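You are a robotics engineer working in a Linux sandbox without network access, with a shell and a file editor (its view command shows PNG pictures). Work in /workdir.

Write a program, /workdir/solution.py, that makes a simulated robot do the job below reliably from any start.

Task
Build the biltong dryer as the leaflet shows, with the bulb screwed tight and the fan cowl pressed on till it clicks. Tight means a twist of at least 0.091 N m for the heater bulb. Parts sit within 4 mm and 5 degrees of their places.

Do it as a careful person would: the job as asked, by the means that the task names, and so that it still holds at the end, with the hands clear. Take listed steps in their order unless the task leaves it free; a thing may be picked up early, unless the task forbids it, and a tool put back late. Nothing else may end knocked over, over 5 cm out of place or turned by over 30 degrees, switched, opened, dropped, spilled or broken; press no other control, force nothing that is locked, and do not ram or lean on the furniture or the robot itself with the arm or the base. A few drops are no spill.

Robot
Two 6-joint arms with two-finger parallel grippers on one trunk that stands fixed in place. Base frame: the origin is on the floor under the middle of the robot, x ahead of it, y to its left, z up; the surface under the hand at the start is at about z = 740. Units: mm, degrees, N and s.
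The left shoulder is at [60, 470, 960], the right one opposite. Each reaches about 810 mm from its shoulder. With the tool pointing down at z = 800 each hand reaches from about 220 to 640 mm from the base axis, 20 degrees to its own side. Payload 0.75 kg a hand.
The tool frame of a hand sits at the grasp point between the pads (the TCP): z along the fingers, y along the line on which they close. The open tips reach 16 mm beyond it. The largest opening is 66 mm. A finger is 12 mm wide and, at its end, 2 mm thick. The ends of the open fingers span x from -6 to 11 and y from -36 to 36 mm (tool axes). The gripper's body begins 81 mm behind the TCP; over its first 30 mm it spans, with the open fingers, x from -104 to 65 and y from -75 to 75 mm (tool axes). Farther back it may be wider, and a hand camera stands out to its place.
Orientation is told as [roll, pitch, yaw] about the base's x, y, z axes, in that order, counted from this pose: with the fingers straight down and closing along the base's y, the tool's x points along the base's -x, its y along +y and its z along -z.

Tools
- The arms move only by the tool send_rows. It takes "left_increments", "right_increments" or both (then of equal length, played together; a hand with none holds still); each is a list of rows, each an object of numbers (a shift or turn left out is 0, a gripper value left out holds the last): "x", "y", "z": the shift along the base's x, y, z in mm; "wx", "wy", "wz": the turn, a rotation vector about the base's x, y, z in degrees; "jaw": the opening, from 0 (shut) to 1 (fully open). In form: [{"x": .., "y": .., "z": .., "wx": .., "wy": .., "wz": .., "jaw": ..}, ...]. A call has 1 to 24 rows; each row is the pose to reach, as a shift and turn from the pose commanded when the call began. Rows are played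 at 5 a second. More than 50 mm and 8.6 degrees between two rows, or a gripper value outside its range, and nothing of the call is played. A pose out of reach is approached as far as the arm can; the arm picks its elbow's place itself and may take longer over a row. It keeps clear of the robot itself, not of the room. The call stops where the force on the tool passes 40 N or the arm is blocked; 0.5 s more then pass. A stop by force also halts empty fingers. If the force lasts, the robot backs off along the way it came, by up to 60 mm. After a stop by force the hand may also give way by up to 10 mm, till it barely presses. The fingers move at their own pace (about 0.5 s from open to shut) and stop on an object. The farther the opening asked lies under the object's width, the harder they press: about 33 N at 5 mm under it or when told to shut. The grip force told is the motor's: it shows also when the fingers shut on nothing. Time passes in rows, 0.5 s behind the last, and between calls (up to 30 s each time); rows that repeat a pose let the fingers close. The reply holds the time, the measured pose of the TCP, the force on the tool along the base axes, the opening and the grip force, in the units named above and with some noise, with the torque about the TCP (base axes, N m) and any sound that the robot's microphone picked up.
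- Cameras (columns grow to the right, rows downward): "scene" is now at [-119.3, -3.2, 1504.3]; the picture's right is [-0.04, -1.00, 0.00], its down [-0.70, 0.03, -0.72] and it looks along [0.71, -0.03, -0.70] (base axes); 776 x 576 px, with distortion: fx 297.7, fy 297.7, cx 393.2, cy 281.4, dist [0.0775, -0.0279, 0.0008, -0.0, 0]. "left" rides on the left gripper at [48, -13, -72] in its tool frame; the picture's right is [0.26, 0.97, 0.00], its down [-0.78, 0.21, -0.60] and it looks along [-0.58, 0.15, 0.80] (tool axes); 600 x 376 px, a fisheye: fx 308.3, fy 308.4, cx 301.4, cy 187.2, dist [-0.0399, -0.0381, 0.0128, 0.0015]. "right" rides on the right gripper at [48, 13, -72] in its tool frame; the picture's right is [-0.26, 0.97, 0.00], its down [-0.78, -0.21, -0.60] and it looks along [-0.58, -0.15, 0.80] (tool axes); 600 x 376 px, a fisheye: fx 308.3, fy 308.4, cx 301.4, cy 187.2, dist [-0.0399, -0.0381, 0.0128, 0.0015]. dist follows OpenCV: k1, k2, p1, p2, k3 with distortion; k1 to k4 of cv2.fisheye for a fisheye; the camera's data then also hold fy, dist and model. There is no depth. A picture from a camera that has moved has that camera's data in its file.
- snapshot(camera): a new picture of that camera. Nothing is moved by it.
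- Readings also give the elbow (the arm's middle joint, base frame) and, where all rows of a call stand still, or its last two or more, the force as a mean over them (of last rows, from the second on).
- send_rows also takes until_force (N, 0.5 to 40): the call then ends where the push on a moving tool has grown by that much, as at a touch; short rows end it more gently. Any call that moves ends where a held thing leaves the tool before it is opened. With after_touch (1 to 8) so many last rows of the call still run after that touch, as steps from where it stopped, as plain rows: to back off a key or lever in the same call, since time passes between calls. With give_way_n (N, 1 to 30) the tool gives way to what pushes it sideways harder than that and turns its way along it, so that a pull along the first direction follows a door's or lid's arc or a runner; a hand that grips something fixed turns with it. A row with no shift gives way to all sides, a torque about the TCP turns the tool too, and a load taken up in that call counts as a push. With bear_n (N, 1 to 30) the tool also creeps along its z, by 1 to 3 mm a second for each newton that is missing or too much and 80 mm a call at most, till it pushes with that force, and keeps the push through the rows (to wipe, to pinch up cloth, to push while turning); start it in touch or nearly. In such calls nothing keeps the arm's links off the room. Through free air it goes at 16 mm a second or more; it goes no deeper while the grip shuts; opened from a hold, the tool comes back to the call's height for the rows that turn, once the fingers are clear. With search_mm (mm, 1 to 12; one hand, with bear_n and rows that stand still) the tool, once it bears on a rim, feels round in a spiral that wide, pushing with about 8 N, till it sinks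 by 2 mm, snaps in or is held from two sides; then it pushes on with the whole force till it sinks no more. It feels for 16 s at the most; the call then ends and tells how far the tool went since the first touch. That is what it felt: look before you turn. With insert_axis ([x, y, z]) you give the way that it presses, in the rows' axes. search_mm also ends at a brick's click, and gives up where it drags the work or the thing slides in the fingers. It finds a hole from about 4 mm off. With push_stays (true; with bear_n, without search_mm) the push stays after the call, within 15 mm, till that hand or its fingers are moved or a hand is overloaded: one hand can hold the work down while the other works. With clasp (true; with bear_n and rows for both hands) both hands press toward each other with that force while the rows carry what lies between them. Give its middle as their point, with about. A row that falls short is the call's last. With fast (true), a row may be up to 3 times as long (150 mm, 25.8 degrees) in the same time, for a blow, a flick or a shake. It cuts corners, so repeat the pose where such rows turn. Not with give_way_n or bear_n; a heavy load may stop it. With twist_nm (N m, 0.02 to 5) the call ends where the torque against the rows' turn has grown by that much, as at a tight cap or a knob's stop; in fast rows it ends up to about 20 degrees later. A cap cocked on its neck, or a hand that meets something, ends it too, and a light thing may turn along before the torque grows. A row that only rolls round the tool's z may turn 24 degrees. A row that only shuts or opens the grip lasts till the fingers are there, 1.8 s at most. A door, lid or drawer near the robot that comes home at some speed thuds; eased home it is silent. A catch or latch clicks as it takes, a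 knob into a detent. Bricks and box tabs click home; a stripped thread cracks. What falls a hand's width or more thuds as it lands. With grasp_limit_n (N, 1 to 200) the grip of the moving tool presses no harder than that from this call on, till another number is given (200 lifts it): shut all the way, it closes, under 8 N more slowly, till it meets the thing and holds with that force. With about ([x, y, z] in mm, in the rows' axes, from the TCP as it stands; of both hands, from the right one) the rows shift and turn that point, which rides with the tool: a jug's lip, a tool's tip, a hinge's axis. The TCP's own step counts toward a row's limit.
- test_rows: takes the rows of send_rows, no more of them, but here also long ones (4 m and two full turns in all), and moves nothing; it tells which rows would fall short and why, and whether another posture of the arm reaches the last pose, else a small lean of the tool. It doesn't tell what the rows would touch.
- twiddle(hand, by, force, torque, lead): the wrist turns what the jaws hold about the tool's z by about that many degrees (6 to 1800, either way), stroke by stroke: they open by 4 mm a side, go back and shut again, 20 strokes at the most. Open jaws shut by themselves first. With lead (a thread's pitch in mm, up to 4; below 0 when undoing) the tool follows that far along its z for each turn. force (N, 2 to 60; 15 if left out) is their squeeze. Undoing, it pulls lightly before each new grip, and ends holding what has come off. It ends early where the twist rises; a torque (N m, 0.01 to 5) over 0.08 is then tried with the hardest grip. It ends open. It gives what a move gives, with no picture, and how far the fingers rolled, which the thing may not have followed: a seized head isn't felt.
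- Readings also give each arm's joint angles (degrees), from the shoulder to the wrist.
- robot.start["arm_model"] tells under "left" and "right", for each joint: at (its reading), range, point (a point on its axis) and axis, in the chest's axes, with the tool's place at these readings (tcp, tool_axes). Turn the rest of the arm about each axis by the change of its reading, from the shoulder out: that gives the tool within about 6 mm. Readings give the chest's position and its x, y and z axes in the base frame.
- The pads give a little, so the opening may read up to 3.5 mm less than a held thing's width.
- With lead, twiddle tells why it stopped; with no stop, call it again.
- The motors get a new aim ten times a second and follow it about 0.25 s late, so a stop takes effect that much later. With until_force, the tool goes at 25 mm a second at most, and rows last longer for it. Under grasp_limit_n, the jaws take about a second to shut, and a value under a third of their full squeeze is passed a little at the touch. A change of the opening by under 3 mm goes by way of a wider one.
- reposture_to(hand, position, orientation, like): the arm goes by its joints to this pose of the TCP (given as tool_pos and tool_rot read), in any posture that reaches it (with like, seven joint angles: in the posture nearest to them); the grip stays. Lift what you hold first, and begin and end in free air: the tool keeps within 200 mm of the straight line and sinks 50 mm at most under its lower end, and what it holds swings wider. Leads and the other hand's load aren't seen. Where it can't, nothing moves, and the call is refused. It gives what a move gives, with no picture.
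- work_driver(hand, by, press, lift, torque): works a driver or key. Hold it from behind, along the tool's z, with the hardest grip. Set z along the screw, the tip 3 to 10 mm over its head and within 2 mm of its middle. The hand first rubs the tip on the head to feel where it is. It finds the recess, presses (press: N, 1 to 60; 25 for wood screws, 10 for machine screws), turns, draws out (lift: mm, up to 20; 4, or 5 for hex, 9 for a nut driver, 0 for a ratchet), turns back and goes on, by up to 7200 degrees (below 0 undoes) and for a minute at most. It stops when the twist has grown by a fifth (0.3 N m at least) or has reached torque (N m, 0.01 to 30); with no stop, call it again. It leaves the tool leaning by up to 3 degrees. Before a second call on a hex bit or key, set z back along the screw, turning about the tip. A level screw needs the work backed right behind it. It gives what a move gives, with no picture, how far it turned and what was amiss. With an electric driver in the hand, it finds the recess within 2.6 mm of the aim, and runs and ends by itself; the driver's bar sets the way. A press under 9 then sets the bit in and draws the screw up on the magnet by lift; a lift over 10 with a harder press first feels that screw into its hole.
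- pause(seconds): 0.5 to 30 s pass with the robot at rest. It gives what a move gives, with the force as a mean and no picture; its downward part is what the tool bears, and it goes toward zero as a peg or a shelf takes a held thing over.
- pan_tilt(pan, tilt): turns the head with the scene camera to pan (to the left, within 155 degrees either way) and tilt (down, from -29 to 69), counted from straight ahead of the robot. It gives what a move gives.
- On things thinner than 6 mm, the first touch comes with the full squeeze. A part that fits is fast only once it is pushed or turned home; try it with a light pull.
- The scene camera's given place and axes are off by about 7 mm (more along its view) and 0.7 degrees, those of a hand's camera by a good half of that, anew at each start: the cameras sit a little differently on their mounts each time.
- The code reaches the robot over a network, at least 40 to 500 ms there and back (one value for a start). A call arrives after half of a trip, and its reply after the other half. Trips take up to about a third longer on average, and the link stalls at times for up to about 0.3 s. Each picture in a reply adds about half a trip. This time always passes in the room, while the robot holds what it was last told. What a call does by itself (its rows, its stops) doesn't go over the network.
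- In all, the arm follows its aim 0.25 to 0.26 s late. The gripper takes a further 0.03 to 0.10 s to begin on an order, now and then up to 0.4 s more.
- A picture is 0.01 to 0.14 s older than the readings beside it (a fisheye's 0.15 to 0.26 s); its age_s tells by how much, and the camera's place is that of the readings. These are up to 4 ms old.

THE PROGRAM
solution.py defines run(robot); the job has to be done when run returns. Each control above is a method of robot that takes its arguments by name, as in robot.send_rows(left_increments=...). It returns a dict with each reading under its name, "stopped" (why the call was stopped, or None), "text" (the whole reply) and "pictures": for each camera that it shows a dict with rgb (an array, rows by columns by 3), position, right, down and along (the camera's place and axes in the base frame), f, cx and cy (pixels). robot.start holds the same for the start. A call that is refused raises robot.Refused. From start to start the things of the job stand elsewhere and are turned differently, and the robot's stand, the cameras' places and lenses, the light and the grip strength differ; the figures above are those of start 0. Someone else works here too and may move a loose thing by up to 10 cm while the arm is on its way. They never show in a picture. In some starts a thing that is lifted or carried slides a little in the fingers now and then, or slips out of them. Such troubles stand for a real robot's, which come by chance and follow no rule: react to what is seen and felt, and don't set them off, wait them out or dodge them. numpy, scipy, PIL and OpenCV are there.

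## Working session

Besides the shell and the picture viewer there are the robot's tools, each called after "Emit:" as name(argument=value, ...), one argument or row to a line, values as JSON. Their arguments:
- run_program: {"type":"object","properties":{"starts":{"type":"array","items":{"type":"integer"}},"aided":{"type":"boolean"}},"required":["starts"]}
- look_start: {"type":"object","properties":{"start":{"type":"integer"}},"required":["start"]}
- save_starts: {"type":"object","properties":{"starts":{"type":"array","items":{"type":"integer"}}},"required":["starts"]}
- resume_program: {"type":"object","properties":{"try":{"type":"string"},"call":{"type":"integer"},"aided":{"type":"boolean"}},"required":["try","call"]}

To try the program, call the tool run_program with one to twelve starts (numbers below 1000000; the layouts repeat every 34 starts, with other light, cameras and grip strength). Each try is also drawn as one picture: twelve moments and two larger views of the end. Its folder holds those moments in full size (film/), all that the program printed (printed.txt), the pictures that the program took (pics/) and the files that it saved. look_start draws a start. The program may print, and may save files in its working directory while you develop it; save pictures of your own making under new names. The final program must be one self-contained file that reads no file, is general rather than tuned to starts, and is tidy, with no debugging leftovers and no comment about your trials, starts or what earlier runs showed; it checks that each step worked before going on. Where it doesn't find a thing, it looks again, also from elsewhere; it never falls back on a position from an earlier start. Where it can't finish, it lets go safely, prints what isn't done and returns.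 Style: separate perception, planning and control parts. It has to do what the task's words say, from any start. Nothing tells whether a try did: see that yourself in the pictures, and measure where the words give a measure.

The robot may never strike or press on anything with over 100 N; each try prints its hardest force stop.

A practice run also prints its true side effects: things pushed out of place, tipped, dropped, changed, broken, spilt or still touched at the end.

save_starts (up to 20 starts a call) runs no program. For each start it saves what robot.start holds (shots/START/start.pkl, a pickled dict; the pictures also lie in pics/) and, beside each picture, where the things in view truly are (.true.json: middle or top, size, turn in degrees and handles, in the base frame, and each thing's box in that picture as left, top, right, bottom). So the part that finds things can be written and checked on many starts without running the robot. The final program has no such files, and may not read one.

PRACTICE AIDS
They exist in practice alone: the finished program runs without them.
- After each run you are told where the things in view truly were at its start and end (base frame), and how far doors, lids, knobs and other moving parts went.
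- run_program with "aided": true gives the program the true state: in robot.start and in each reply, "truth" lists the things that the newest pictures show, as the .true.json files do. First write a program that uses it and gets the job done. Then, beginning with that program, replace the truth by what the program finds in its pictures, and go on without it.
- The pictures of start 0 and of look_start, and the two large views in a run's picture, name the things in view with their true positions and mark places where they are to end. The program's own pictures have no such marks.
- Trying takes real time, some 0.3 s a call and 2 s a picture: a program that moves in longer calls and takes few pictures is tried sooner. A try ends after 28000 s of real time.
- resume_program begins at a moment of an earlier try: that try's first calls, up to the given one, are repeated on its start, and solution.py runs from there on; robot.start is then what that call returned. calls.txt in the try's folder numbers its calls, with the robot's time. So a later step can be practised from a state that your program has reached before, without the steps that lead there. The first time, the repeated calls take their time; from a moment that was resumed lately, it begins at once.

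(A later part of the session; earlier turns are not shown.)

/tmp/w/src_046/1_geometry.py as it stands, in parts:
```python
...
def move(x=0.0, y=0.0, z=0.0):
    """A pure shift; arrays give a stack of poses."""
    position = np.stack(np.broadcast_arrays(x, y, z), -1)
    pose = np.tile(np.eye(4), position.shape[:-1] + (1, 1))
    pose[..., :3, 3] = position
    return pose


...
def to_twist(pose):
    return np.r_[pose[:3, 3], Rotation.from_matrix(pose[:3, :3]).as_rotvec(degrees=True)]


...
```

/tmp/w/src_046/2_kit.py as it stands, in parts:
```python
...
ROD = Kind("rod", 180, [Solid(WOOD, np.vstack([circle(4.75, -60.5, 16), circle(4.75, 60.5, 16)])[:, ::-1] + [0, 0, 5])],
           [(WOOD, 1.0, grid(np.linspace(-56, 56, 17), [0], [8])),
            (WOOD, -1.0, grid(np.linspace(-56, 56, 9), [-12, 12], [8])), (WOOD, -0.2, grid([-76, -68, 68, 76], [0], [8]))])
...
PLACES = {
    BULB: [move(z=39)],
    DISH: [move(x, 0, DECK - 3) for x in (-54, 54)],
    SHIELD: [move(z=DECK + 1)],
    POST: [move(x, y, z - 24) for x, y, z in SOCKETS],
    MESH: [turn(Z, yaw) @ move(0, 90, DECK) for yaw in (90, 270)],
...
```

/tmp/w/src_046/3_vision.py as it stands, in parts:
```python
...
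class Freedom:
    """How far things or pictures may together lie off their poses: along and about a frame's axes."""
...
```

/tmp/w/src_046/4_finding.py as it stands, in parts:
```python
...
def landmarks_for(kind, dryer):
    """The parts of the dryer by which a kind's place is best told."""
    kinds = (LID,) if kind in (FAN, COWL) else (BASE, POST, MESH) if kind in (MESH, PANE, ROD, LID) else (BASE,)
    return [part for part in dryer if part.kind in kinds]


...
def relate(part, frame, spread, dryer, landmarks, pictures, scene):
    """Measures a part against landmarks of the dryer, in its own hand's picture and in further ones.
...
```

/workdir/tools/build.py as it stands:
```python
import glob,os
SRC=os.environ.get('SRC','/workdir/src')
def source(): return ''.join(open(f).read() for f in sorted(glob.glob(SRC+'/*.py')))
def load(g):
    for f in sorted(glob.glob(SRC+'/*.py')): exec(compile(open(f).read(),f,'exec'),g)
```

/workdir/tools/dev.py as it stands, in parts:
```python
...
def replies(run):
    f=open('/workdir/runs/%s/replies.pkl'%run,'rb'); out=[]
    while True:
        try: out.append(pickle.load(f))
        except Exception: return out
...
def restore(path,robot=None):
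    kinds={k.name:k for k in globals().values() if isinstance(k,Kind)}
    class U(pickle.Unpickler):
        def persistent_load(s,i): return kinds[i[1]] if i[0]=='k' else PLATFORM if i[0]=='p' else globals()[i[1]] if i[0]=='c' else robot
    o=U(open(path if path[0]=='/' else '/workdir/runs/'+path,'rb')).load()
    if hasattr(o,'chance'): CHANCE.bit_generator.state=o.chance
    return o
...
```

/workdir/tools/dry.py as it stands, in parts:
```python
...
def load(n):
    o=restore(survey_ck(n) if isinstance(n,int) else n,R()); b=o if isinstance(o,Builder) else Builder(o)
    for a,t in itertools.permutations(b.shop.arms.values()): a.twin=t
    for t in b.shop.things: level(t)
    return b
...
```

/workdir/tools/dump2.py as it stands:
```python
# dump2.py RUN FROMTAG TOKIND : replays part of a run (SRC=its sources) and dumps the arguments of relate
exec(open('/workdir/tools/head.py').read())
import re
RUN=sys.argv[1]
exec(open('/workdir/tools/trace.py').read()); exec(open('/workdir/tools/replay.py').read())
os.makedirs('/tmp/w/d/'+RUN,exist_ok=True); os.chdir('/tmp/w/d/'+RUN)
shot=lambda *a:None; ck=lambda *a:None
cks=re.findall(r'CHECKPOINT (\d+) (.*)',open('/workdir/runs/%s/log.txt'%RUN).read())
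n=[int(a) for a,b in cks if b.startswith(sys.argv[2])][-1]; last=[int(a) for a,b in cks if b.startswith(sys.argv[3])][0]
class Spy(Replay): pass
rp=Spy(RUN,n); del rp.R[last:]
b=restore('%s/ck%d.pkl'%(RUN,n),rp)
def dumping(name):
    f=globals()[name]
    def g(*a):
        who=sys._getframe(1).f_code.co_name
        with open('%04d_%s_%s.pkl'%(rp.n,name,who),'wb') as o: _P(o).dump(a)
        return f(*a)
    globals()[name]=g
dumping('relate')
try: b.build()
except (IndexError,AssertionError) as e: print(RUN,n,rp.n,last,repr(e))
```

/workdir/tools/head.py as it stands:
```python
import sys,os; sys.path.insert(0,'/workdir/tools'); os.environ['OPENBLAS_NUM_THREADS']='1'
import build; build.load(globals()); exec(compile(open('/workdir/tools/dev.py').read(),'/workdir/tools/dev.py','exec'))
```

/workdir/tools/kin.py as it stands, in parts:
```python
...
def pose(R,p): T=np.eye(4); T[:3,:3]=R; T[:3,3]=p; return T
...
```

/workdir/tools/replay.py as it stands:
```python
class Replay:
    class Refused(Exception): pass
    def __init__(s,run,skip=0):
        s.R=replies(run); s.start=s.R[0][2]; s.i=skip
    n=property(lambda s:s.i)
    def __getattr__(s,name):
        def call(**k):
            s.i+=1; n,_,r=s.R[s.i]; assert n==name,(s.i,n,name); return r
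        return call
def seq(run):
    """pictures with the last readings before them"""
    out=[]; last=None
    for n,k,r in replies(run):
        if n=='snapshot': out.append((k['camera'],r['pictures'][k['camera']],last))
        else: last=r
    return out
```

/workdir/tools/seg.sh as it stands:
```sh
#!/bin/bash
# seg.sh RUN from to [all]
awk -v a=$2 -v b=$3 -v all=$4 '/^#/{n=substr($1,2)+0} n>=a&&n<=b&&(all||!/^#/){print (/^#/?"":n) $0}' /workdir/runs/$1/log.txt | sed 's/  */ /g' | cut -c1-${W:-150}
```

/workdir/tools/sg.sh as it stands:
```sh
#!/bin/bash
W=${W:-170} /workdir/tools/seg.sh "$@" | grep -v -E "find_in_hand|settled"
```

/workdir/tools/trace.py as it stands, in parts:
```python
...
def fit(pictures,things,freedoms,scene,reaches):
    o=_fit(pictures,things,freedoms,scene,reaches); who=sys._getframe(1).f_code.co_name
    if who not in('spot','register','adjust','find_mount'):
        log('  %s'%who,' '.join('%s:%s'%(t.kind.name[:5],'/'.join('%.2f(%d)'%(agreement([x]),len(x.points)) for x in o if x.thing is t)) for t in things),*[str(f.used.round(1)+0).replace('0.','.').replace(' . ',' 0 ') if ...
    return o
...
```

```bash
cd /workdir; W=125 tools/sg.sh 046_start143 88 330 | grep -v "CHECK\|put_down" | head -70
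```

```text
89 refine bulb:0.96(104) (1.5 0.6 -1.7 -0.1 0 0.4)
89TAKE base [475. 156.2 763.9] yaw 90.3 lean 0.0 [] left tilt 14 roll 0
93 refine base:0.96(190) (0.7 -1.5 2 -0.5 0 -0.1)
98 refine base:0.87(212) (1.9 0.8 -0.5 0.3 0.2 -13)
103 refine base:0.52(216) (-0.7 -0.3 0.3 0 0 -0.3)
103TAKE base [474.4 180.7 764. ] yaw 91.9 lean 0.1 [] left tilt 7 roll 0
105 refine base:0.95(197) (0.7 0.4 1.5 -0.2 0.1 0.3)
111 refine base:0.88(205) (0.4 0.1 -0.2 -0.3 0.4 -3.9)
113 refine base:0.41(209) (-3.8 -1.5 0.4 0.2 -0.4 -1)
118 refine base:0.32(186) (-0.6 -0.6 0.1 0 0 -10)
118TROUBLE the base isn't where it was left
131REFOUND base [487.3 191.3 763.9] yaw 110.9 lean 0.0 []
131ASIDE rod [654.1 83.7 744.4] yaw -31.9 lean 0.0 []
131TAKE rod [654.1 83.7 744.4] yaw -31.9 lean 0.0 [] left tilt 37 roll 0
134 refine rod:0.95(95) (-1.4 1.2 1.7 -0.1 -0.1 -0.3)
150 refine rod:0.91(150) (-0.6 0.7 0.1 0.5 0.5 -0.2)
150TAKE base [487.3 191.3 763.9] yaw 110.9 lean 0.0 [] left tilt 7 roll 0
153 refine base:0.92(234) (-2 0.3 1.7 0 0.1 -0.1)
158 refine base:0.35(237) (0.1 -0.3 1.5 -0.1 0.6 -5)
163 refine base:0.62(249) (0.4 -1.3 0.4 0 -0.1 -9.9)
163TAKE base [461.8 155.5 764.1] yaw 111.4 lean 0.1 [] left tilt 7 roll 0
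165 refine base:0.91(234) (-0.6 0.2 1.8 0 0.2 0.2)
170 refine base:0.37(233) (0.4 0.1 0.4 0.2 0.2 -3.4)
172 refine base:0.33(238) (0.2 0 -0.9 -0.3 0.3 -4.4)
172TROUBLE the base doesn't follow the hand
187REFOUND base [429.6 132.8 763.9] yaw 135.0 lean 0.0 []
187TAKE base [429.6 132.8 763.9] yaw 135.0 lean 0.0 [] left tilt 7 roll 0
190 refine base:0.97(226) (0.1 -1.1 2.2 -0.3 0.1 -0.1)
197 refine base:0.68(251) (4 0.4 -0.3 0.2 0.4 -13)
202 refine base:0.46(242) (-1.3 -0.4 0.3 0 0.1 -1.4)
202TAKE base [425.6 134.8 764. ] yaw 136.1 lean 0.1 [] left tilt 7 roll 0
205 refine base:0.92(204) (0.1 0.7 1.9 -0.1 0 0.6)
210 refine base:0.51(213) (-1.2 0.1 1 0 -0.1 -12)
215 refine base:0.62(220) (2.2 -0.2 0.2 0 -0.1 -3.8)
215TAKE base [425.3 128.1 763.9] yaw 138.9 lean 0.1 [] left tilt 7 roll 0
217 refine base:0.91(195) (-2.2 0.4 2.2 -0.1 0.2 0.2)
223 refine base:0.70(200) (0 -0.7 1.4 -0.3 0 -13)
228 refine base:0.56(198) (1.4 -0.5 0.2 0 0 -2.1)
228TAKE base [425.6 127.7 763.9] yaw 138.9 lean 0.1 [] left tilt 7 roll 0
230 refine base:0.89(235) (-1 0.7 2.3 0.1 0.1 0.8)
235 refine base:0.30(235) (-2.3 -0.7 -0.3 -0.3 0.5 -2.1)
235TROUBLE the base doesn't follow the hand
251REFOUND base [424.2 128.5 764. ] yaw 140.0 lean 0.0 []
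251TAKE base [424.2 128.5 764. ] yaw 140.0 lean 0.0 [] left tilt 7 roll 0
254 refine base:0.95(248) (0.7 -1.4 1.9 -0.2 0.1 0)
259 refine base:0.36(256) (1.5 -6.1 0.4 -0.3 -0.5 -8.7)
264 refine base:0.45(224) (-1 1.3 0.3 0.1 0.1 -6.4)
264TAKE base [424.6 140.7 764. ] yaw 143.8 lean 0.1 [] left tilt 7 roll 0
267 refine base:0.90(257) (-0.2 0.2 1.7 -0.2 0 -0.4)
272 refine base:0.35(256) (-0.4 -0.7 0.1 0.6 0.9 -6)
272TROUBLE the base doesn't follow the hand
287REFOUND base [425.8 146.8 764. ] yaw 145.4 lean 0.0 []
287TAKE base [425.8 146.8 764. ] yaw 145.4 lean 0.0 [] left tilt 7 roll 0
290 refine base:0.02(235) (0.6 -4 -0.1 -0.2 0 0.4)
290TROUBLE the base isn't where it was
301REFOUND base [477. 183.9 764. ] yaw 144.5 lean 0.0 []
301TAKE base [477. 183.9 764. ] yaw 144.5 lean 0.0 [] left tilt 7 roll 0
303 refine base:0.90(220) (-0.6 -1.3 1.7 -0.1 0.2 0)
308 refine base:0.84(231) (-0.2 -0.3 0 -0.4 0.4 -4.2)
310 refine base:0.28(236) (2.4 1.3 -0.2 -0.1 -0.3 -4.4)
310TROUBLE the base doesn't follow the hand
326REFOUND base [415.8 101.3 763.9] yaw 159.7 lean 0.0 []
326TAKE base [415.8 101.3 763.9] yaw 159.7 lean 0.0 [] left tilt 7 roll 0
329 refine base:0.95(201) (-0.4 -1.6 2.5 -0.4 0.2 0.2)
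```

```bash
cd /workdir; cat tools/rods.py; grep -n "CHECKPOINT.*\(rod\|pane\)" runs/046_start163/log.txt runs/046_start146/log.txt; W=210 tools/sg.sh 046_start163 610 740 | grep -v "relate.*XX" | grep "TAKE\|SIGHT\|LETGO\|INSERTED\|TROUBLE\|find_seated\|REFOUND"
```

```text
# true sideways offsets of rods, post tops and lid over time
import sys,pickle,glob,re,numpy as np
for d in sorted(glob.glob('/workdir/runs/%s*'%sys.argv[1])):
    f=open(d+'/replies.pkl','rb'); n=-1; cur={}; print(d[-7:],end=' ')
    cks={int(a):b for a,b in re.findall(r'CHECKPOINT (\d+) (.*)',open(d+'/log.txt').read())}
    print('LETGO',re.findall(r'LETGO \[ *(\S+).*\nCHECK rod',open(d+'/log.txt').read()),end=' ')
    def show(tag): print('|',tag,*['%s%+d'%(k,v) for k,v in sorted(cur.items())],end=' ')
    while True:
        try: name,kw,rep=pickle.load(f)
        except Exception: break
        n+=1
        if name=='snapshot':
            T=rep.get('truth') or []; b=[t for t in T if t['name']=='dryer base']
            if b:
                b=b[0]; a=np.radians((b['yaw']+45)%180-45); R=np.array([[np.cos(a),np.sin(a)],[-np.sin(a),np.cos(a)]])
                for t in T:
                    p=R@(np.array(t['centre'][:2])-b['centre'][:2])
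                    if abs(p).max()<100 and 'hanging' in t['name'] and t['centre'][2]<935: cur['abc'[1+round(p[0]/50)]]=round(p[1])
                    if abs(p).max()<10 and 'lid' in t['name'] and t['centre'][2]<947: cur['L']=round(p[1])
        if cks.get(n) in('rod','lid'): show(cks[n])
    show('end'); print()
runs/046_start163/log.txt:916:CHECKPOINT 505 mesh panel
runs/046_start163/log.txt:1003:CHECKPOINT 539 mesh panel
runs/046_start163/log.txt:1095:CHECKPOINT 578 notched pane
runs/046_start163/log.txt:1183:CHECKPOINT 613 notched pane
runs/046_start163/log.txt:1328:CHECKPOINT 707 rod
runs/046_start163/log.txt:1386:CHECKPOINT 738 rod
runs/046_start146/log.txt:861:CHECKPOINT 484 mesh panel
runs/046_start146/log.txt:946:CHECKPOINT 516 mesh panel
runs/046_start146/log.txt:1032:CHECKPOINT 549 notched pane
runs/046_start146/log.txt:1121:CHECKPOINT 585 notched pane
runs/046_start146/log.txt:1189:CHECKPOINT 625 rod
runs/046_start146/log.txt:1247:CHECKPOINT 661 rod
runs/046_start146/log.txt:1309:CHECKPOINT 696 rod
613 find_seated notch:0.48(85)/0.65(36) (-0.5 0 -0.4 0 0.2 0)
613 LETGO [-1.3 0. -0.9 0.1 0.2 -0.1]
613TAKE rod [270.8 1.2 746.8] yaw 90.3 lean 0.1 [] left tilt 7 roll 0
629 SIGHT [-6. -1.3 27.9 -0.1 -5.9 -0.1]
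632 SIGHT [-0.8 0.5 13.4 0. 0.1 -0.4]
637 SIGHT [-2.9 -1.5 1.8 0.1 -0.4 0.3]
638INSERTED [-0.1 -0.3 3.2 0.2 -0.8 0.1]
644 find_seated rod:0.92(111)/0.96(103) (0.9 -1.2 1.1 0 -0.5 -0.2)
644 LETGO [ 0.9 -1.2 1.1 -0.1 -0.5 -0.2]
649TROUBLE the fingers missed the rod
667REFOUND rod [414.3 154. 930.2] yaw 82.3 lean 0.0 []
667TAKE rod [224.8 -45. 744. ] yaw -81.3 lean 0.2 [] left tilt 14 roll 13
681 SIGHT [ 2.5 0.5 28.3 0.3 -0.8 -0.2]
684 SIGHT [-0.6 -0.4 15. -0.2 0.7 0.1]
689 SIGHT [-1. 0. 1.3 -0.2 -0.1 0.7]
690INSERTED [-0.9 -0.4 3. -0.3 -0.3 0.3]
696 find_seated rod:0.94(105)/0.96(101) (-1.7 -0.9 3.1 0 0.2 -0.2)
696 LETGO [-1.8 -0.9 3.1 0.3 0.3 -0.2]
707 find_seated rod:0.95(103)/0.96(100) (-0.7 -1.3 3.4 0 0.2 0)
707 LETGO [-0.6 -1.2 3.3 0.3 0.3 -0. ]
707TAKE rod [ 393.8 -235.2 749.6] yaw 51.1 lean 5.1 [] right tilt 45 roll 6
722 SIGHT [ 3.1 0.5 30.7 -0.3 -1.4 -0.8]
725 SIGHT [-0.3 -0.6 13. 0.1 1. 0.2]
731 SIGHT [ 0.4 -0.9 1.8 0.1 -0.3 0.2]
732INSERTED [-1. 0.7 3.8 0.3 -0. 0.2]
738 find_seated rod:0.97(143)/0.96(101) (-0.2 0.7 1.1 0 -0.2 0.2)
738 LETGO [-0.3 0.7 1.1 -0.2 -0.1 0.2]
738TAKE lid [315.9 380.2 754. ] yaw -79.2 lean 0.1 [] left tilt 7 roll 0
```

```bash
cd /tmp/w/t1; cat > tr2.py <<'E'
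import sys,pickle,numpy as np
f=open('/workdir/runs/%s/replies.pkl'%sys.argv[1],'rb'); n=-1; last=None
while True:
    try: name,kw,rep=pickle.load(f)
    except Exception: break
    n+=1
    if int(sys.argv[2])<=n<=int(sys.argv[3]):
        T=rep.get('truth') or []; b=[t for t in T if t['name']=='dryer base']
        if b:
            b=b[0]; a=np.radians((b['yaw']+45)%180-45); R=np.array([[np.cos(a),np.sin(a)],[-np.sin(a),np.cos(a)]]); s=[]
            for t in T:
                p=R@(np.array(t['centre'][:2])-b['centre'][:2])
                if abs(p).max()<100 and any(w in t['name'] for w in ('hanging','notched')): s.append('%s(%.1f %.1f %d)'%(t['name'][0],*p,t['centre'][2]))
            s=str(b['centre'][:2])+str(b['yaw'])+' '.join(s)
            if s!=last: print(n,name[:4],s)
            last=s
E
python tr2.py 046_start163 630 790; echo; python tr2.py 046_start146 615 665; grep -n "def landmarks_for" -A50 /workdir/src/4_finding.py; grep -n "^SEATED" -A4 /workdir/src/*.py
```

```text
630 send [363.0, 158.0]172.0n(0.3 55.6 855) n(0.6 -54.4 855) h(49.4 0.9 944)
633 send [363.0, 158.0]172.0n(1.4 54.7 855) n(1.7 -55.3 855) h(51.6 -0.8 931)
636 send [363.0, 158.0]172.0n(1.4 54.7 855) n(1.7 -55.3 855) h(51.5 0.2 931)
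638 send [363.0, 158.0]172.0n(1.3 55.7 855) n(1.6 -54.3 855) h(51.2 2.1 931)
639 send [363.0, 158.0]172.0n(1.3 55.7 855) n(1.6 -54.3 855) h(51.2 2.1 932)
640 send [363.0, 158.0]172.0n(1.3 55.7 855) n(1.6 -54.3 855) h(51.2 2.1 931)
648 send [363.0, 158.0]172.0n(1.3 55.7 855) n(1.6 -54.3 855) h(50.2 2.0 931)
677 send [363.0, 158.0]172.0n(1.3 55.7 855) n(1.6 -54.3 855) h(-0.4 3.0 958) h(50.2 2.0 931)
678 send [363.0, 158.0]172.0n(1.3 55.7 855) n(1.6 -54.3 855) h(0.6 3.1 959) h(50.2 2.0 931)
679 send [363.0, 158.0]172.0n(1.3 55.7 855) n(1.6 -54.3 855) h(0.6 3.1 960) h(50.2 2.0 931)
682 send [363.0, 158.0]172.0n(1.3 55.7 855) n(1.6 -54.3 855) h(1.0 0.1 946) h(50.2 2.0 931)
685 send [363.0, 158.0]172.0n(1.3 55.7 855) n(1.6 -54.3 855) h(0.9 1.1 931) h(50.2 2.0 931)
688 send [363.0, 158.0]172.0n(1.3 55.7 855) n(1.6 -54.3 855) h(0.9 1.1 932) h(50.2 2.0 931)
690 send [363.0, 158.0]172.0n(1.3 55.7 855) n(1.6 -54.3 855) h(1.7 2.3 932) h(50.2 2.0 931)
692 send [363.0, 158.0]172.0n(1.3 55.7 855) n(1.6 -54.3 855) h(1.6 3.2 931) h(50.2 2.0 931)
699 send [363.0, 158.0]172.0n(1.3 55.7 855) n(1.6 -54.3 855) h(1.7 2.3 932) h(50.2 2.0 931)
700 send [363.0, 158.0]172.0n(1.3 55.7 855) n(1.6 -54.3 855) h(1.4 4.2 935) h(50.2 2.0 931)
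703 send [363.0, 158.0]172.0n(1.3 55.7 855) n(1.6 -54.3 855) h(1.4 4.2 931) h(50.2 2.0 931)
718 send [363.0, 158.0]172.0n(1.3 55.7 855) n(1.6 -54.3 855) h(-50.1 4.1 960) h(1.4 4.2 931) h(50.2 2.0 931)
719 send [363.0, 158.0]172.0n(1.3 55.7 855) n(1.6 -54.3 855) h(-50.1 4.1 961) h(1.4 4.2 931) h(50.2 2.0 931)
723 send [363.0, 158.0]172.0n(1.3 55.7 855) n(1.6 -54.3 855) h(-48.5 0.3 944) h(1.4 4.2 931) h(50.2 2.0 931)
726 send [363.0, 158.0]172.0n(1.3 55.7 855) n(1.6 -54.3 855) h(-49.5 0.1 932) h(1.4 4.2 931) h(50.2 2.0 931)
727 send [363.0, 158.0]172.0n(1.3 55.7 855) n(1.6 -54.3 855) h(-49.6 1.1 932) h(1.4 4.2 931) h(50.2 2.0 931)
730 send [363.0, 158.0]172.0n(1.3 55.7 855) n(1.6 -54.3 855) h(-49.5 0.1 932) h(1.4 4.2 931) h(50.2 2.0 931)
732 send [363.0, 158.0]172.0n(0.3 55.6 855) n(0.6 -54.4 855) h(-50.5 -0.0 933) h(0.4 4.1 931) h(50.2 2.0 931)
734 send [363.0, 158.0]172.0n(0.3 55.6 855) n(0.6 -54.4 855) h(-50.5 -0.0 931) h(0.4 4.1 931) h(50.2 2.0 931)
771 send [363.0, 158.0]172.0n(0.3 55.6 855) n(0.6 -54.4 855) h(-50.6 1.0 931) h(0.4 4.1 931) h(50.1 3.0 931)
772 send [363.0, 158.0]172.0n(0.3 55.6 855) n(0.4 -53.5 855) h(-50.5 -0.0 931) h(0.4 4.1 931) h(50.2 2.0 931)
774 send [363.0, 158.0]172.0n(0.3 55.6 855) n(0.6 -54.4 855) h(-50.5 -0.0 931) h(0.6 3.1 931) h(50.2 2.0 931)
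779 send [363.0, 158.0]172.0n(0.3 55.6 855) n(0.6 -54.4 855) h(-50.5 -0.0 931) h(0.4 4.1 931) h(50.2 2.0 931)
780 send [363.0, 158.0]172.0n(0.3 55.6 855) n(0.4 -53.5 855) h(-50.5 -0.0 931) h(0.4 4.1 931) h(50.1 3.0 931)
781 send [363.0, 158.0]172.0n(0.3 55.6 855) n(0.4 -53.5 855) h(-50.6 1.0 931) h(0.4 4.1 931) h(50.1 3.0 931)
782 send [363.0, 158.0]172.0n(0.3 55.6 855) n(0.6 -54.4 855) h(-50.5 -0.0 931) h(0.6 3.1 931) h(50.2 2.0 931)

615 snap [398.0, 93.0]-4.0n(1.1 56.2 855) n(1.8 -55.0 855) h(52.0 1.6 931)
618 send [398.0, 93.0]-4.0n(2.1 55.3 855) n(1.8 -55.0 855) h(53.0 1.7 932)
619 send [398.0, 93.0]-4.0n(2.1 55.3 855) n(1.8 -55.0 855) h(53.1 0.7 935)
620 send [398.0, 93.0]-4.0n(2.1 55.3 855) n(1.8 -55.0 855) h(53.1 0.7 936)
621 send [398.0, 93.0]-4.0n(2.1 55.3 855) n(1.8 -55.0 855) h(53.1 0.7 931)
636 send [398.0, 93.0]-4.0n(2.1 55.3 855) n(1.8 -55.0 855) h(53.1 0.7 931) h(3.1 -0.8 960)
637 send [398.0, 93.0]-4.0n(2.1 55.3 855) n(1.8 -55.0 855) h(53.1 0.7 931) h(2.1 -1.9 959)
641 send [398.0, 93.0]-4.0n(2.1 55.3 855) n(1.8 -55.0 855) h(53.1 0.7 931) h(1.1 -0.9 944)
642 snap [398.0, 93.0]-4.0n(2.1 55.3 855) n(1.8 -55.0 855) h(53.1 0.7 931) h(2.1 -0.9 944)
644 send [398.0, 93.0]-4.0n(2.1 56.3 855) n(2.7 -52.9 855) h(53.0 1.7 931) h(1.9 1.1 931)
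645 snap [398.0, 93.0]-4.0n(2.1 55.3 855) n(2.7 -52.9 855) h(53.0 1.7 931) h(1.9 1.1 932)
646 snap [398.0, 93.0]-4.0n(2.1 55.3 855) n(2.8 -53.9 855) h(53.0 1.7 931) h(1.9 1.1 932)
647 send [398.0, 93.0]-4.0n(2.1 55.3 855) n(1.8 -55.0 855) h(53.0 1.7 931) h(2.0 0.1 932)
649 snap [398.0, 93.0]-4.0n(2.1 55.3 855) n(1.8 -55.0 855) h(53.0 1.7 931) h(3.0 0.2 932)
650 send [398.0, 93.0]-4.0n(1.2 55.2 855) n(1.8 -55.0 855) h(52.1 0.6 931) h(1.1 -1.9 932)
651 send [398.0, 93.0]-4.0n(1.2 55.2 855) n(1.8 -54.0 855) h(51.9 2.6 931) h(2.0 0.1 931)
652 send [398.0, 93.0]-4.0n(1.2 55.2 855) n(1.8 -55.0 855) h(52.0 1.6 931) h(1.0 0.1 931)
653 send [398.0, 93.0]-4.0n(1.2 55.2 855) n(1.8 -55.0 855) h(52.0 1.6 931) h(1.0 0.1 932)
654 send [398.0, 93.0]-4.0n(1.2 55.2 855) n(1.8 -55.0 855) h(51.9 2.6 931) h(1.0 0.1 932)
657 send [398.0, 93.0]-4.0n(1.1 56.2 855) n(1.8 -55.0 855) h(51.9 2.6 931) h(1.0 0.1 931)
205:def landmarks_for(kind, dryer):
206-    """The parts of the dryer by which a kind's place is best told."""
207-    kinds = (LID,) if kind in (FAN, COWL) else (BASE, POST, MESH) if kind in (MESH, PANE, ROD, LID) else (BASE,)
208-    return [part for part in dryer if part.kind in kinds]
209-
210-
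211-def find_in_hand(part, pinch, picture, scene):
212-    """Lays a held part on its hand's picture, also where it has slid down between the fingers."""
213-    held, findings = part.pose, []
214-    for drop in range(0, int(min(30, part.kind.height / 2 + 5)), 4):
215-        part.pose = move(z=-drop) @ held
216-        shown = agreement(fit([picture], [part], [Freedom([part], pinch, IN_HAND)], scene, (12, 6, 3, 2)))
217-        findings.append((shown - 0.06 - 0.002 * drop, part.pose) if drop else (max(shown, 0.3), held))
218-        if shown > 0.85:
219-            break
220-    part.pose = max(findings, key=lambda finding: finding[0])[1]
221-
222-
223-def relate(part, frame, spread, dryer, landmarks, pictures, scene):
224-    """Measures a part against landmarks of the dryer, in its own hand's picture and in further ones.
225-
226-    Returns how the hand's pose has to be corrected, and how well the part and the dryer were seen.
227-    """
228-    corrected = frame
229-    for _ in range(4):
230-        hand, own = Freedom([pictures[0], part], corrected, (1.5, 1.5, 1.5, 0.2, 0.2, 0.2)), Freedom([part], corrected, spread)
231-        freedoms = [hand, own, Freedom(dryer, dryer[0].pose, (2, 2, 0.02, 0.01, 0.01, 1))]
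232-        freedoms += [Freedom([picture], picture.pose, (1.5, 1.5, 1.5, 0.25, 0.25, 0.25)) for picture in pictures[1:]]
233-        outlines = fit(pictures, [part] + landmarks, freedoms, scene, (14, 8, 5, 3, 2, 2))
234-        corrected = hand.frame
235-        if norm(own.used) < 4:
236-            break
237-    return (corrected @ inv(frame), agreement([outline for outline in outlines if outline.thing is part]),
238-            agreement([outline for outline in outlines if outline.thing is not part]))
239-
240-
241-def find_seated(part, place, dryer, pictures, scene):
242-    """Lays a part that was left at a place of the dryer on the pictures. Returns how well they show it.
243-
244-    Faint edges can lead a wide search astray, so a narrow one is tried as well.
245-    """
246-    middle, spread = move(*part.kind.bounds.middle), SEATED[part.kind]
247-    _, shown, _ = relate(part, part.pose @ middle, spread, dryer, landmarks_for(part.kind, dryer), pictures, scene)
248-    found, part.pose = part.pose, dryer[0].pose @ place
249-    shown_near = agreement(fit(pictures, [part], [Freedom([part], part.pose @ middle, spread)], scene, (4, 3, 2, 2)))
250-    if shown_near < shown + 0.02:
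251-        part.pose = found
252-    return max(shown, shown_near)
253-
254-
255-def post_top(post, pictures, scene):
/workdir/src/4_finding.py:15:SEATED = collections.defaultdict(lambda: (2, 2, 2, 2, 2, 2), {
/workdir/src/4_finding.py-16-    POST: (1, 1, 3, 0.5, 0.5, 0.1), ROD: (3, 1, 2, 0.01, 0.5, 1), MESH: (1, 0.5, 3, 0.02, 1, 0.3), PANE: (1, 0.3, 3, 0.02, 1, 0.3)})
/workdir/src/4_finding.py-17-ROCKING = (0.3, 0.3, 0.02, 2, 2, 1.5)
/workdir/src/4_finding.py-18-UNSTEADY = (0.4, 0.4, 0.4, 0.07, 0.07, 0.07)
/workdir/src/4_finding.py-19-
```

```bash
cd /workdir; W=330 tools/sg.sh 046_start163 694 708 | grep -v "TAKE\|CHECK"; python - <<'E'
import cv2,numpy as np
im=cv2.imread('/workdir/runs/046_start163/o_0696_relate.jpg'); print(im.shape)
cv2.imwrite('/workdir/view/a.png',np.vstack([im[:,:1200],im[:,1200:2400]]))
E
```

```text
696 relate rod:0.94(105)/0.96(101) base:0.50(4)/0.84(41) post:0.00(0)/0.65(16) post:0.84(69)/0.59(67) post:0.00(0)/0.59(47) post:0.00(4)/0.58(15) mesh :0.92(45)/0.73(18) mesh :0.89(32)/0.61(14) (0.7 -0.1 0.2 0.3 0.1 -0.1) (-2.6 -0.4 2.9 0 0.1 0.3)
696 find_seated rod:0.94(105)/0.96(101) (-1.7 -0.9 3.1 0 0.2 -0.2)
696 LETGO [-1.8 -0.9 3.1 0.3 0.3 -0.2]
700 CARRIED [-0.1 -0.7 5. 0.2 0.3 0.2] dq [ 0. 0. -0.1 0. -0.1 0. ]
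707 relate rod:0.95(102)/0.96(100) base:0.43(3)/0.77(40) post:0.00(0)/0.47(13) post:0.75(64)/0.57(64) post:0.00(0)/0.61(47) post:0.00(5)/0.47(13) mesh :0.93(52)/0.77(18) mesh :0.86(32)/0.61(14) (0.8 0.1 -0.1 0.3 0.2 0) (-1.3 -1.2 3.5 0 0.1 0)
707 find_seated rod:0.95(103)/0.96(100) (-0.7 -1.3 3.4 0 0.2 0)
707 LETGO [-0.6 -1.2 3.3 0.3 0.3 -0. ]
(752, 2400, 3)
```

View /workdir/view/a.png

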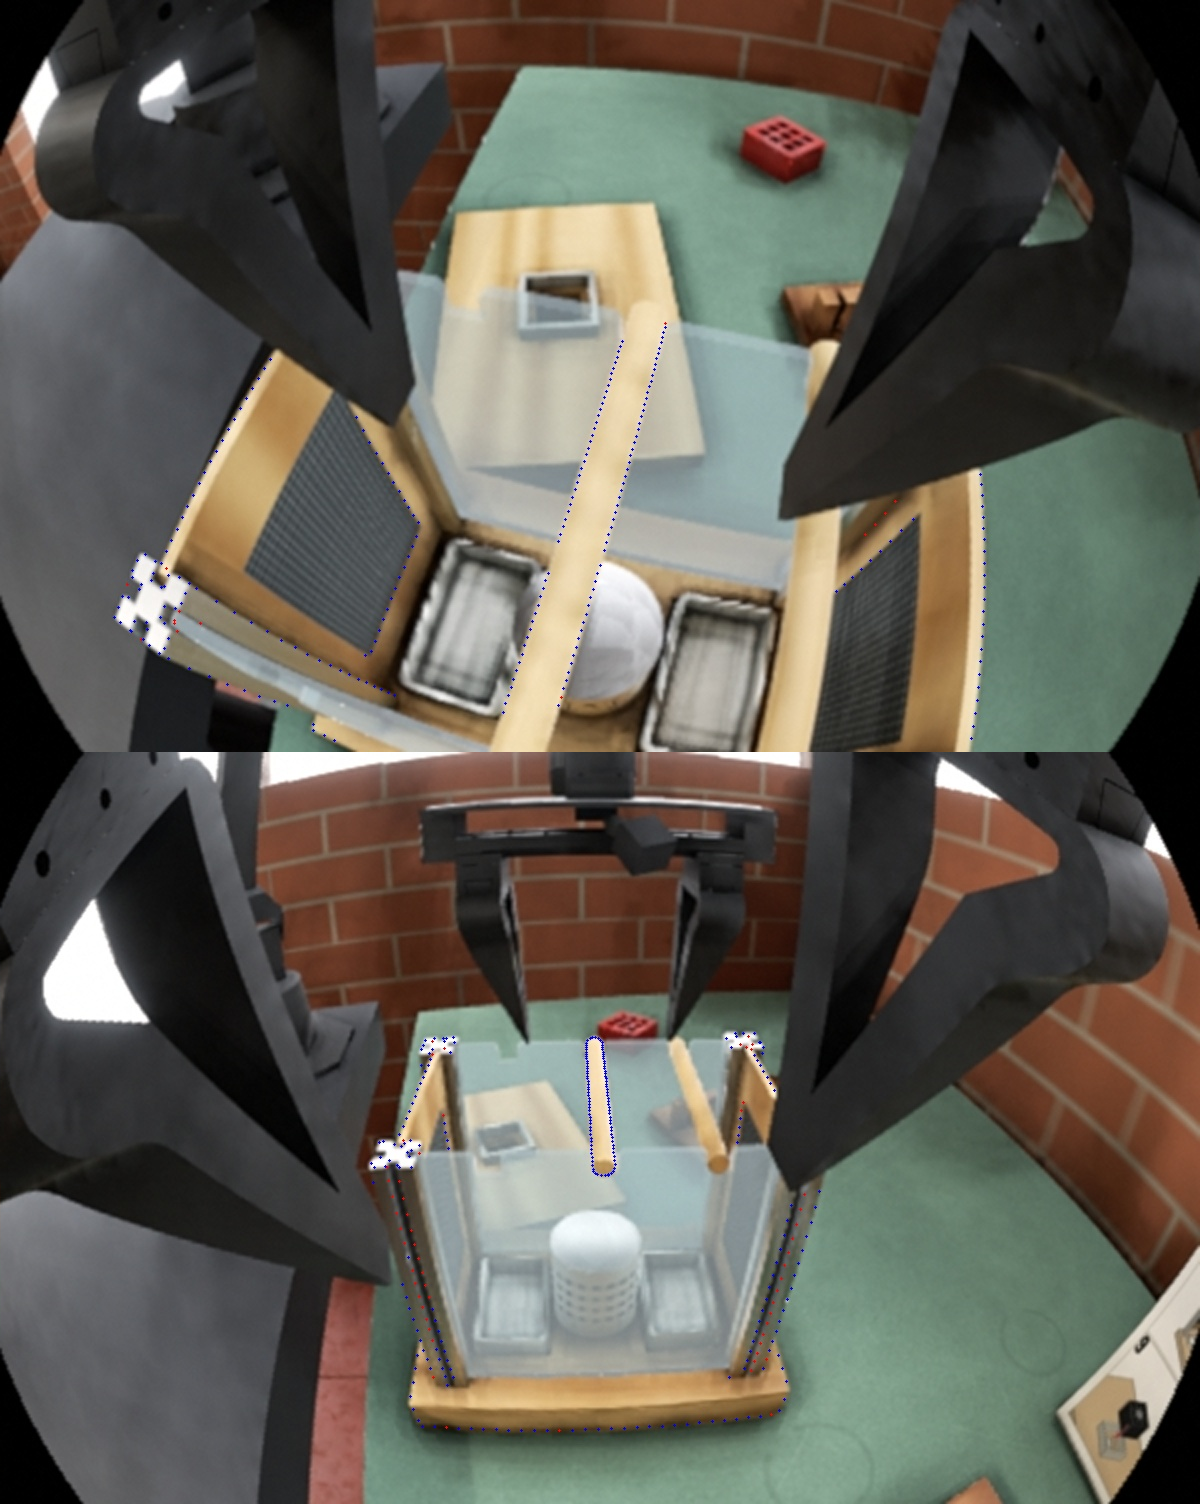

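```bash
cd /tmp/w/t1; sed -i 's/^dumping(.relate.)/ROD_PLAY=0.8; dumping("relate")/' /workdir/tools/dump2.py; ls /tmp/w/d | head -30; for s in 137 139 140 141 142 143 145 146 163; do echo 046_start$s; done | SRC=/tmp/w/src_046 xargs -P2 -I{} python /workdir/tools/dump2.py {} notched lid 2>&1 | tail -12; ls /tmp/w/d/04[56]*/*let_go* /tmp/w/d/046*/*find_seated* 2>/dev/null | wc -l; grep -h -B1 "^CHECK rod" /workdir/runs/04[56]*/log.txt | grep LETGO | tr -d '[]' | awk '{print $4}' | sort -n | tr '\n' ' '
```

```text
045_start114
045_start58
045_start59
045_start60
045_start64
045_start65
045_start66
045_start67
045_start76
045_start79
045_start85
045_start97
046_start137 622 791 791 IndexError('list index out of range')
Trouble: the fingers missed the rod
046_start139 688 915 915 IndexError('list index out of range')
046_start140 593 761 761 IndexError('list index out of range')
Trouble: the right arm was stopped on its way
046_start141 616 787 787 IndexError('list index out of range')
046_start142 558 722 722 IndexError('list index out of range')
046_start143 992 1196 1196 IndexError('list index out of range')
046_start145 1099 1297 1297 IndexError('list index out of range')
046_start146 585 750 750 IndexError('list index out of range')
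Trouble: the fingers missed the rod
046_start163 613 789 789 IndexError('list index out of range')
90
-0.1 0.1 0.2 0.3 0.3 0.4 0.4 0.4 0.4 0.4 0.5 0.5 0.5 0.5 0.6 0.6 0.6 0.6 0.7 0.7 0.7 0.8 0.8 0.8 0.8 0.8 0.8 0.8 0.8 0.8 0.8 0.9 0.9 0.9 0.9 0.9 0.9 0.9 0.9 0.9 1. 1. 1.1 1.1 1.1 1.2 1.3 1.3 1.3 1.4 1.4 1.4 1.6 2.3 2.4 2.8 2.9 3. 3.3 3.7 4. 
```

```bash
cd /tmp/w/t1; grep -n "^IN_HAND\|^NUDGED\|^ALONG\|^ON_" /workdir/src/4_finding.py; grep -n "def sits_at" -A12 /workdir/src/4_finding.py; grep -n "^ROD = " -A6 /workdir/src/2_kit.py; grep -n "    ROD:" /workdir/src/2_kit.py; grep -n "class Freedom" -A75 /workdir/src/3_vision.py; grep -n "def restore" -A14 /workdir/tools/dev.py; ls /tmp/w/d/045_start64
```

```text
8:ON_TABLE = (15, 15, 0.1, 0.05, 0.05, 6)
9:ON_ANYTHING = (15, 15, 6, 6, 6, 8)
12:NUDGED = (5, 5, 0.7, 0.5, 0.5, 4)
13:IN_HAND = (3, 0.4, 3, 0.4, 3, 0.4)
14:ALONG_AXIS = (0.05, 0.05, 5, 0.01, 0.01, 0.01)
265:def sits_at(part, goal):
266-    """Whether a part, as measured, is in a place. A bulb or a cowl that is only set on may lean and stand higher."""
267-    offset = inv(goal) @ nearest_alike(part.kind, part.pose, goal)
268-    corners = part.kind.bounds.corners
269-    shifts = apply(offset, corners) - corners
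270-    aside, up = {BULB: (5, 10), COWL: (5, 9), FAN: (5, 7), ROD: (3.5, 7), DISH: (3.5, 3.2)}.get(part.kind, (3.5, 4.5))
271-    return norm(shifts.mean(0)[:2]) < aside and np.abs(shifts[:, 2]).max() < up and abs(bearing(offset[:3, 0])) < 6
272-
273-
274-class Eyes:
275-    """Takes pictures and gives each the pose that its camera truly had."""
276-
277-    def __init__(self, robot, arms):
132:ROD = Kind("rod", 180, [Solid(WOOD, np.vstack([circle(4.75, -60.5, 16), circle(4.75, 60.5, 16)])[:, ::-1] + [0, 0, 5])],
133-           [(WOOD, 1.0, grid(np.linspace(-56, 56, 17), [0], [8])),
134-            (WOOD, -1.0, grid(np.linspace(-56, 56, 9), [-12, 12], [8])), (WOOD, -0.2, grid([-76, -68, 68, 76], [0], [8]))])
135-FAN = Kind("fan", 90, [box(GLOSSY, 38.6, 38.6, 0, 24.3), round_mark(WHITE, 7.3, 24.3)],
136-           [(BLACK, 0.7, border(31, 31, 24, 5)), (BLACK, -0.7, border(56, 56, 24)), (WHITE, 0.3, patch(4, 4, 24, 2))])
137-COWL = Kind("cowl", 90, [box(RED, 58, 58, 0, 31.5)], [(RED, 1.0, patch(48, 48, 30)), (RED, -1.0, border(72, 72, 30))])
138-
147:    ROD: [move(x, 0, DECK + NOTCH_FLOOR) @ turn(Z, 90) for x in (-50, 0, 50)],
218:class Freedom:
219-    """How far things or pictures may together lie off their poses: along and about a frame's axes."""
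220-
221-    def __init__(self, members, frame, spread):
222-        self.members, self.frame = members, frame
223-        self.spread = np.array(spread, float)
224-        self.used = np.zeros(len(spread))
225-        self.covariance = np.diag(self.spread ** 2)
226-
227-    def screws(self, _member):
228-        return screws(self.frame)
229-
230-    def shift(self, step):
231-        change = self.frame @ from_twist(step) @ inv(self.frame)
232-        self.frame, self.used = change @ self.frame, self.used + step
233-        for member in self.members:
234-            member.pose = change @ member.pose
235-
236-
237-def fit(pictures, things, freedoms, scene, reaches):
238-    """Uses the freedoms to lay the things' edges on those in the pictures. Returns the outlines."""
239-    bounds = np.cumsum([0] + [len(freedom.spread) for freedom in freedoms])
240-    blocks = [slice(a, b) for a, b in itertools.pairwise(bounds)]
241-    stiffness = np.concatenate([freedom.spread for freedom in freedoms]) ** -2.0
242-    for reach in reaches:
243-        outlines = [Outline(picture, thing, scene) for picture in pictures for thing in things]
244-        links = []
245-        for outline in outlines:
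246-            outline.match(reach)
247-            link = np.zeros((6, bounds[-1]))
248-            for freedom, block in zip(freedoms, blocks):
249-                for member, sign in ((outline.thing, 1), (outline.picture, -1)):
250-                    if member in freedom.members:
251-                        link[:, block] += sign * freedom.screws(member)
252-            links.append(link)
253-        for tolerance in (0.6 * reach, 0.4 * reach, 0.3 * reach):
254-            normal = np.diag(stiffness)
255-            pull = -stiffness * np.concatenate([freedom.used for freedom in freedoms])
256-            for outline, link in zip(outlines, links):
257-                if outline.seen.any():
258-                    misses = outline.misses()
259-                    slopes = outline.slopes(misses)
260-                    weighted = slopes.T * (outline.seen / (tolerance ** 2 + misses ** 2) * 0.5)
261-                    normal += link.T @ (weighted @ slopes) @ link
262-                    pull -= link.T @ (weighted @ misses)
263-            covariance = inv(normal)
264-            step = covariance @ pull
265-            for freedom, block in zip(freedoms, blocks):
266-                freedom.shift(step[block])
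267-                freedom.covariance = covariance[block, block]
268-    return outlines
269-
270-
271-class Calibration:
272-    """An arm's joint offsets and the true mount of its camera. It serves fit as a freedom."""
273-
274-    def __init__(self, hand):
275-        self.hand = hand
276-        self.given_mount = (move(48.45, -12.87 * SIDE[hand], -72.37 + 0.33 * SIDE[hand])
277-                            @ turn(Z, 165.16 * SIDE[hand]) @ turn(Y, 36.64) @ turn(Z, -90))
278-        self.mount = self.given_mount
279-        self.members, self.rough_poses = [], []
280-        self.spread = np.array([3.0] * 6 + [0.3] * 3 + [0.25] * 3)
281-        self.used = np.zeros(12)
282-        self.covariance = np.diag(self.spread ** 2)
283-
284-    @property
285-    def offsets(self):
286-        return self.used[:6]
287-
288-    def true_tool(self, reading):
289-        return tool_pose(self.hand, reading + self.offsets)
290-
291-    def camera(self, reading):
292-        return self.true_tool(reading) @ self.mount
293-
46:def restore(path,robot=None):
47-    kinds={k.name:k for k in globals().values() if isinstance(k,Kind)}
48-    class U(pickle.Unpickler):
49-        def persistent_load(s,i): return kinds[i[1]] if i[0]=='k' else PLATFORM if i[0]=='p' else globals()[i[1]] if i[0]=='c' else robot
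50-    o=U(open(path if path[0]=='/' else '/workdir/runs/'+path,'rb')).load()
51-    if hasattr(o,'chance'): CHANCE.bit_generator.state=o.chance
52-    return o
53-def checkpoint(shop,tag=''):
54-    save(shop,'ck%d.pkl'%shop.robot.n); log('CHECKPOINT',shop.robot.n,tag)
55-def desc(t): return '%s %s yaw %.1f lean %.1f %s'%(t.kind.name,t.middle.round(1),bearing(t.pose[:3,0]),lean(t.pose),np.array(getattr(t,'note',[])))
56-def draw(pic,outs=(),things=(),z=1,flip=True):
57-    im=cv2.resize(pic.rgb[...,::-1],None,fx=z,fy=z,interpolation=cv2.INTER_CUBIC)
58-    for t in things:
59-        for s in t.kind.solids:
60-            for a,b in s.outline(apply(inv(t.pose),pic.eye)[0]):
0518_relate_sight.pkl
0521_relate_sight.pkl
0526_relate_sight.pkl
0534_relate_let_go.pkl
0547_relate_sight.pkl
0550_relate_sight.pkl
0557_relate_sight.pkl
0565_relate_let_go.pkl
0579_relate_sight.pkl
0582_relate_sight.pkl
0591_relate_sight.pkl
0598_relate_let_go.pkl
0642_relate_sight.pkl
0645_relate_sight.pkl
0651_relate_sight.pkl
0658_relate_let_go.pkl
0671_relate_sight.pkl
0674_relate_sight.pkl
0679_relate_sight.pkl
log.txt
```

```bash
cd /tmp/w/t1; cat > ev.py <<'E'
exec(open('/workdir/tools/head.py').read())
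import glob,copy
def truths(run):
    f=open('/workdir/runs/%s/replies.pkl'%run,'rb'); out=[]
    while True:
        try: out.append(pickle.load(f)[2].get('truth') or [])
        except Exception: return out
def true_x(TT,n,base,place):
    goal=base.pose@place; vals=[]
    for T in TT[n:n-4:-1]:
        ref=[t['centre'][:2] for t in T if t['name'] in('dryer base',)]; d=[t['centre'][:2] for t in T if 'dish' in t['name']]
        r=[t for t in T if 'hanging' in t['name'] and norm(np.array(t['centre'][:2])-goal[:2,3])<20]
        if ref and r: return (np.array(r[0]['centre'][:2])-np.mean(ref,0))@goal[:2,0], r[0]['centre'][2]-931
    return np.nan,np.nan
def pinned(rod,place,dryer,marks,pics,scene,z=.8):
    x,y=(inv(dryer[0].pose@place)@rod.pose)[:2,3]
    rod.pose=dryer[0].pose@place@move(x,y,z)
    fr=[Freedom([rod],rod.pose,(5,1.5,.15,.01,.15,1)),Freedom([rod,*dryer],dryer[0].pose,(2,2,.02,.01,.01,1))]+[Freedom([p],p.pose,(1.5,1.5,1.5,.25,.25,.25)) for p in pics]
    fit(pics,[rod]+marks,fr,scene,(8,5,3,2,2)); return (inv(dryer[0].pose@place)@rod.pose)[0,3],fr[0].covariance[0,0]**.5
for d in sorted(glob.glob('/tmp/w/d/*'))[int(sys.argv[1])::2]:
    run=d.split('/')[-1]; TT=None
    for f in sorted(glob.glob(d+'/*.pkl')):
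        a=restore(f)
        if a[0].kind is not ROD: continue
        TT=TT or truths(run); n=int(f.split('/')[-1][:4]); rod,frame,spread,dryer,marks,pics,scene=a
        place=min(PLACES[ROD],key=lambda p:norm((dryer[0].pose@p-rod.pose)[:2,3]))
        relate(*a); m=to_twist(inv(dryer[0].pose@place)@rod.pose); t,tz=true_x(TT,n,dryer[0],place)
        stage='let' if 'sight' not in f else 'low' if len(marks)==1 else 'abv'
        if stage=='abv' and m[2]>20: continue
        r=[]
        if stage!='abv':
            for mk in (landmarks_for(ROD,dryer),dryer[:1]):
                r+=pinned(rod,place,dryer,mk,pics,scene)
        print(run,n,stage,len(pics),'true %.1f %.0f meas %.1f z %.1f'%(t,tz,m[0],m[2]),*['%.2f'%v for v in r],flush=True)
E
STDOUT=1 python ev.py 0 > a.txt 2>&1 & STDOUT=1 python ev.py 1 > b.txt 2>&1; wait; cat a.txt b.txt > ev.txt; python - <<'E'
import numpy as np
L=[l.split() for l in open('ev.txt') if 'true' in l and 'nan' not in l]
for st in ('abv','low','let'):
    R=[l for l in L if l[2]==st]; t=np.array([float(l[5]) for l in R]); print(st,len(R),'true rms %.2f max %.1f'%(t.std(),abs(t).max()))
    for c in (8,11,13)[:1 if st=='abv' else 3]:
        e=np.array([float(l[c]) for l in R])-t; print('  ',c,'rms %.2f'%np.sqrt((e**2).mean()),np.sort(abs(e))[-6:].round(1))
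for l in L:
    if l[2]!='abv' and max(abs(float(l[c])-float(l[5])) for c in (8,11,13))>1.7: print(*l)
E
tail -3 a.txt
```

```text
abv 39 true rms 0.92 max 2.2
   8 rms 0.75 [1.2 1.3 1.4 1.4 1.5 1.7]
low 39 true rms 0.95 max 2.7
   8 rms 1.46 [2.1 2.3 2.3 2.6 3.3 3.4]
   11 rms 0.64 [1.  1.  1.  1.  1.3 1.6]
   13 rms 0.79 [1.2 1.2 1.2 1.6 1.7 1.8]
let 42 true rms 1.31 max 4.2
   8 rms 1.27 [1.1 1.1 1.4 1.8 4.8 5. ]
   11 rms 0.61 [0.8 0.8 1.  1.1 1.4 1.7]
   13 rms 1.06 [1.6 1.8 2.  2.  2.2 2.6]
045_start76 716 low 3 true 0.3 0 meas -1.5 z 1.5 -0.58 0.26 -0.77 0.53
046_start137 645 low 3 true 0.9 0 meas -1.0 z 0.8 0.09 0.26 0.16 0.58
046_start137 675 low 3 true 0.1 0 meas -3.3 z 2.0 -0.25 0.35 -0.61 0.61
046_start140 652 low 3 true 1.0 1 meas 3.3 z 1.4 1.48 0.25 1.98 0.52
046_start142 618 low 3 true -0.7 0 meas -2.6 z 1.4 -1.52 0.22 -1.87 0.51
046_start145 1245 let 2 true -1.1 0 meas 0.7 z 1.4 -0.51 0.57 1.05 1.16
046_start163 637 low 3 true 0.4 0 meas -2.9 z 1.8 -0.48 0.30 -1.19 0.54
046_start163 689 low 3 true 1.1 1 meas -1.0 z 1.3 0.51 0.30 -0.07 0.51
046_start163 696 let 2 true 3.2 0 meas -1.8 z 3.1 1.47 0.62 0.59 0.97
046_start163 707 let 2 true 4.2 0 meas -0.6 z 3.3 3.11 0.62 2.18 1.00
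045_start65 663 low 3 true 0.2 1 meas -1.8 z 2.6 -0.75 0.28 -1.57 0.54
045_start79 780 low 3 true -0.7 0 meas -2.8 z 2.5 -0.88 0.21 -1.49 0.55
046_start143 1017 low 3 true -0.4 0 meas 1.9 z 0.7 -0.18 0.22 0.09 0.55
046_start143 1064 low 3 true -0.2 1 meas 2.4 z -0.4 0.85 0.14 1.51 0.54
046_start146 607 low 3 true 0.4 0 meas -1.3 z 0.7 -0.44 0.21 -0.82 0.56
046_start146 615 let 2 true 1.7 0 meas 1.0 z 0.7 0.91 0.19 -0.33 1.03
046_start146 661 let 2 true 0.1 0 meas -0.2 z 1.4 -0.34 0.26 1.95 0.97
046_start163 725 abv 2 true 0.5 13 meas -0.3 z 13.0
046_start163 731 low 3 true 0.3 1 meas 0.4 z 1.8 0.14 0.17 0.21 0.57
046_start163 738 let 2 true 0.1 0 meas -0.3 z 1.1 -0.14 0.23 0.04 0.93
```

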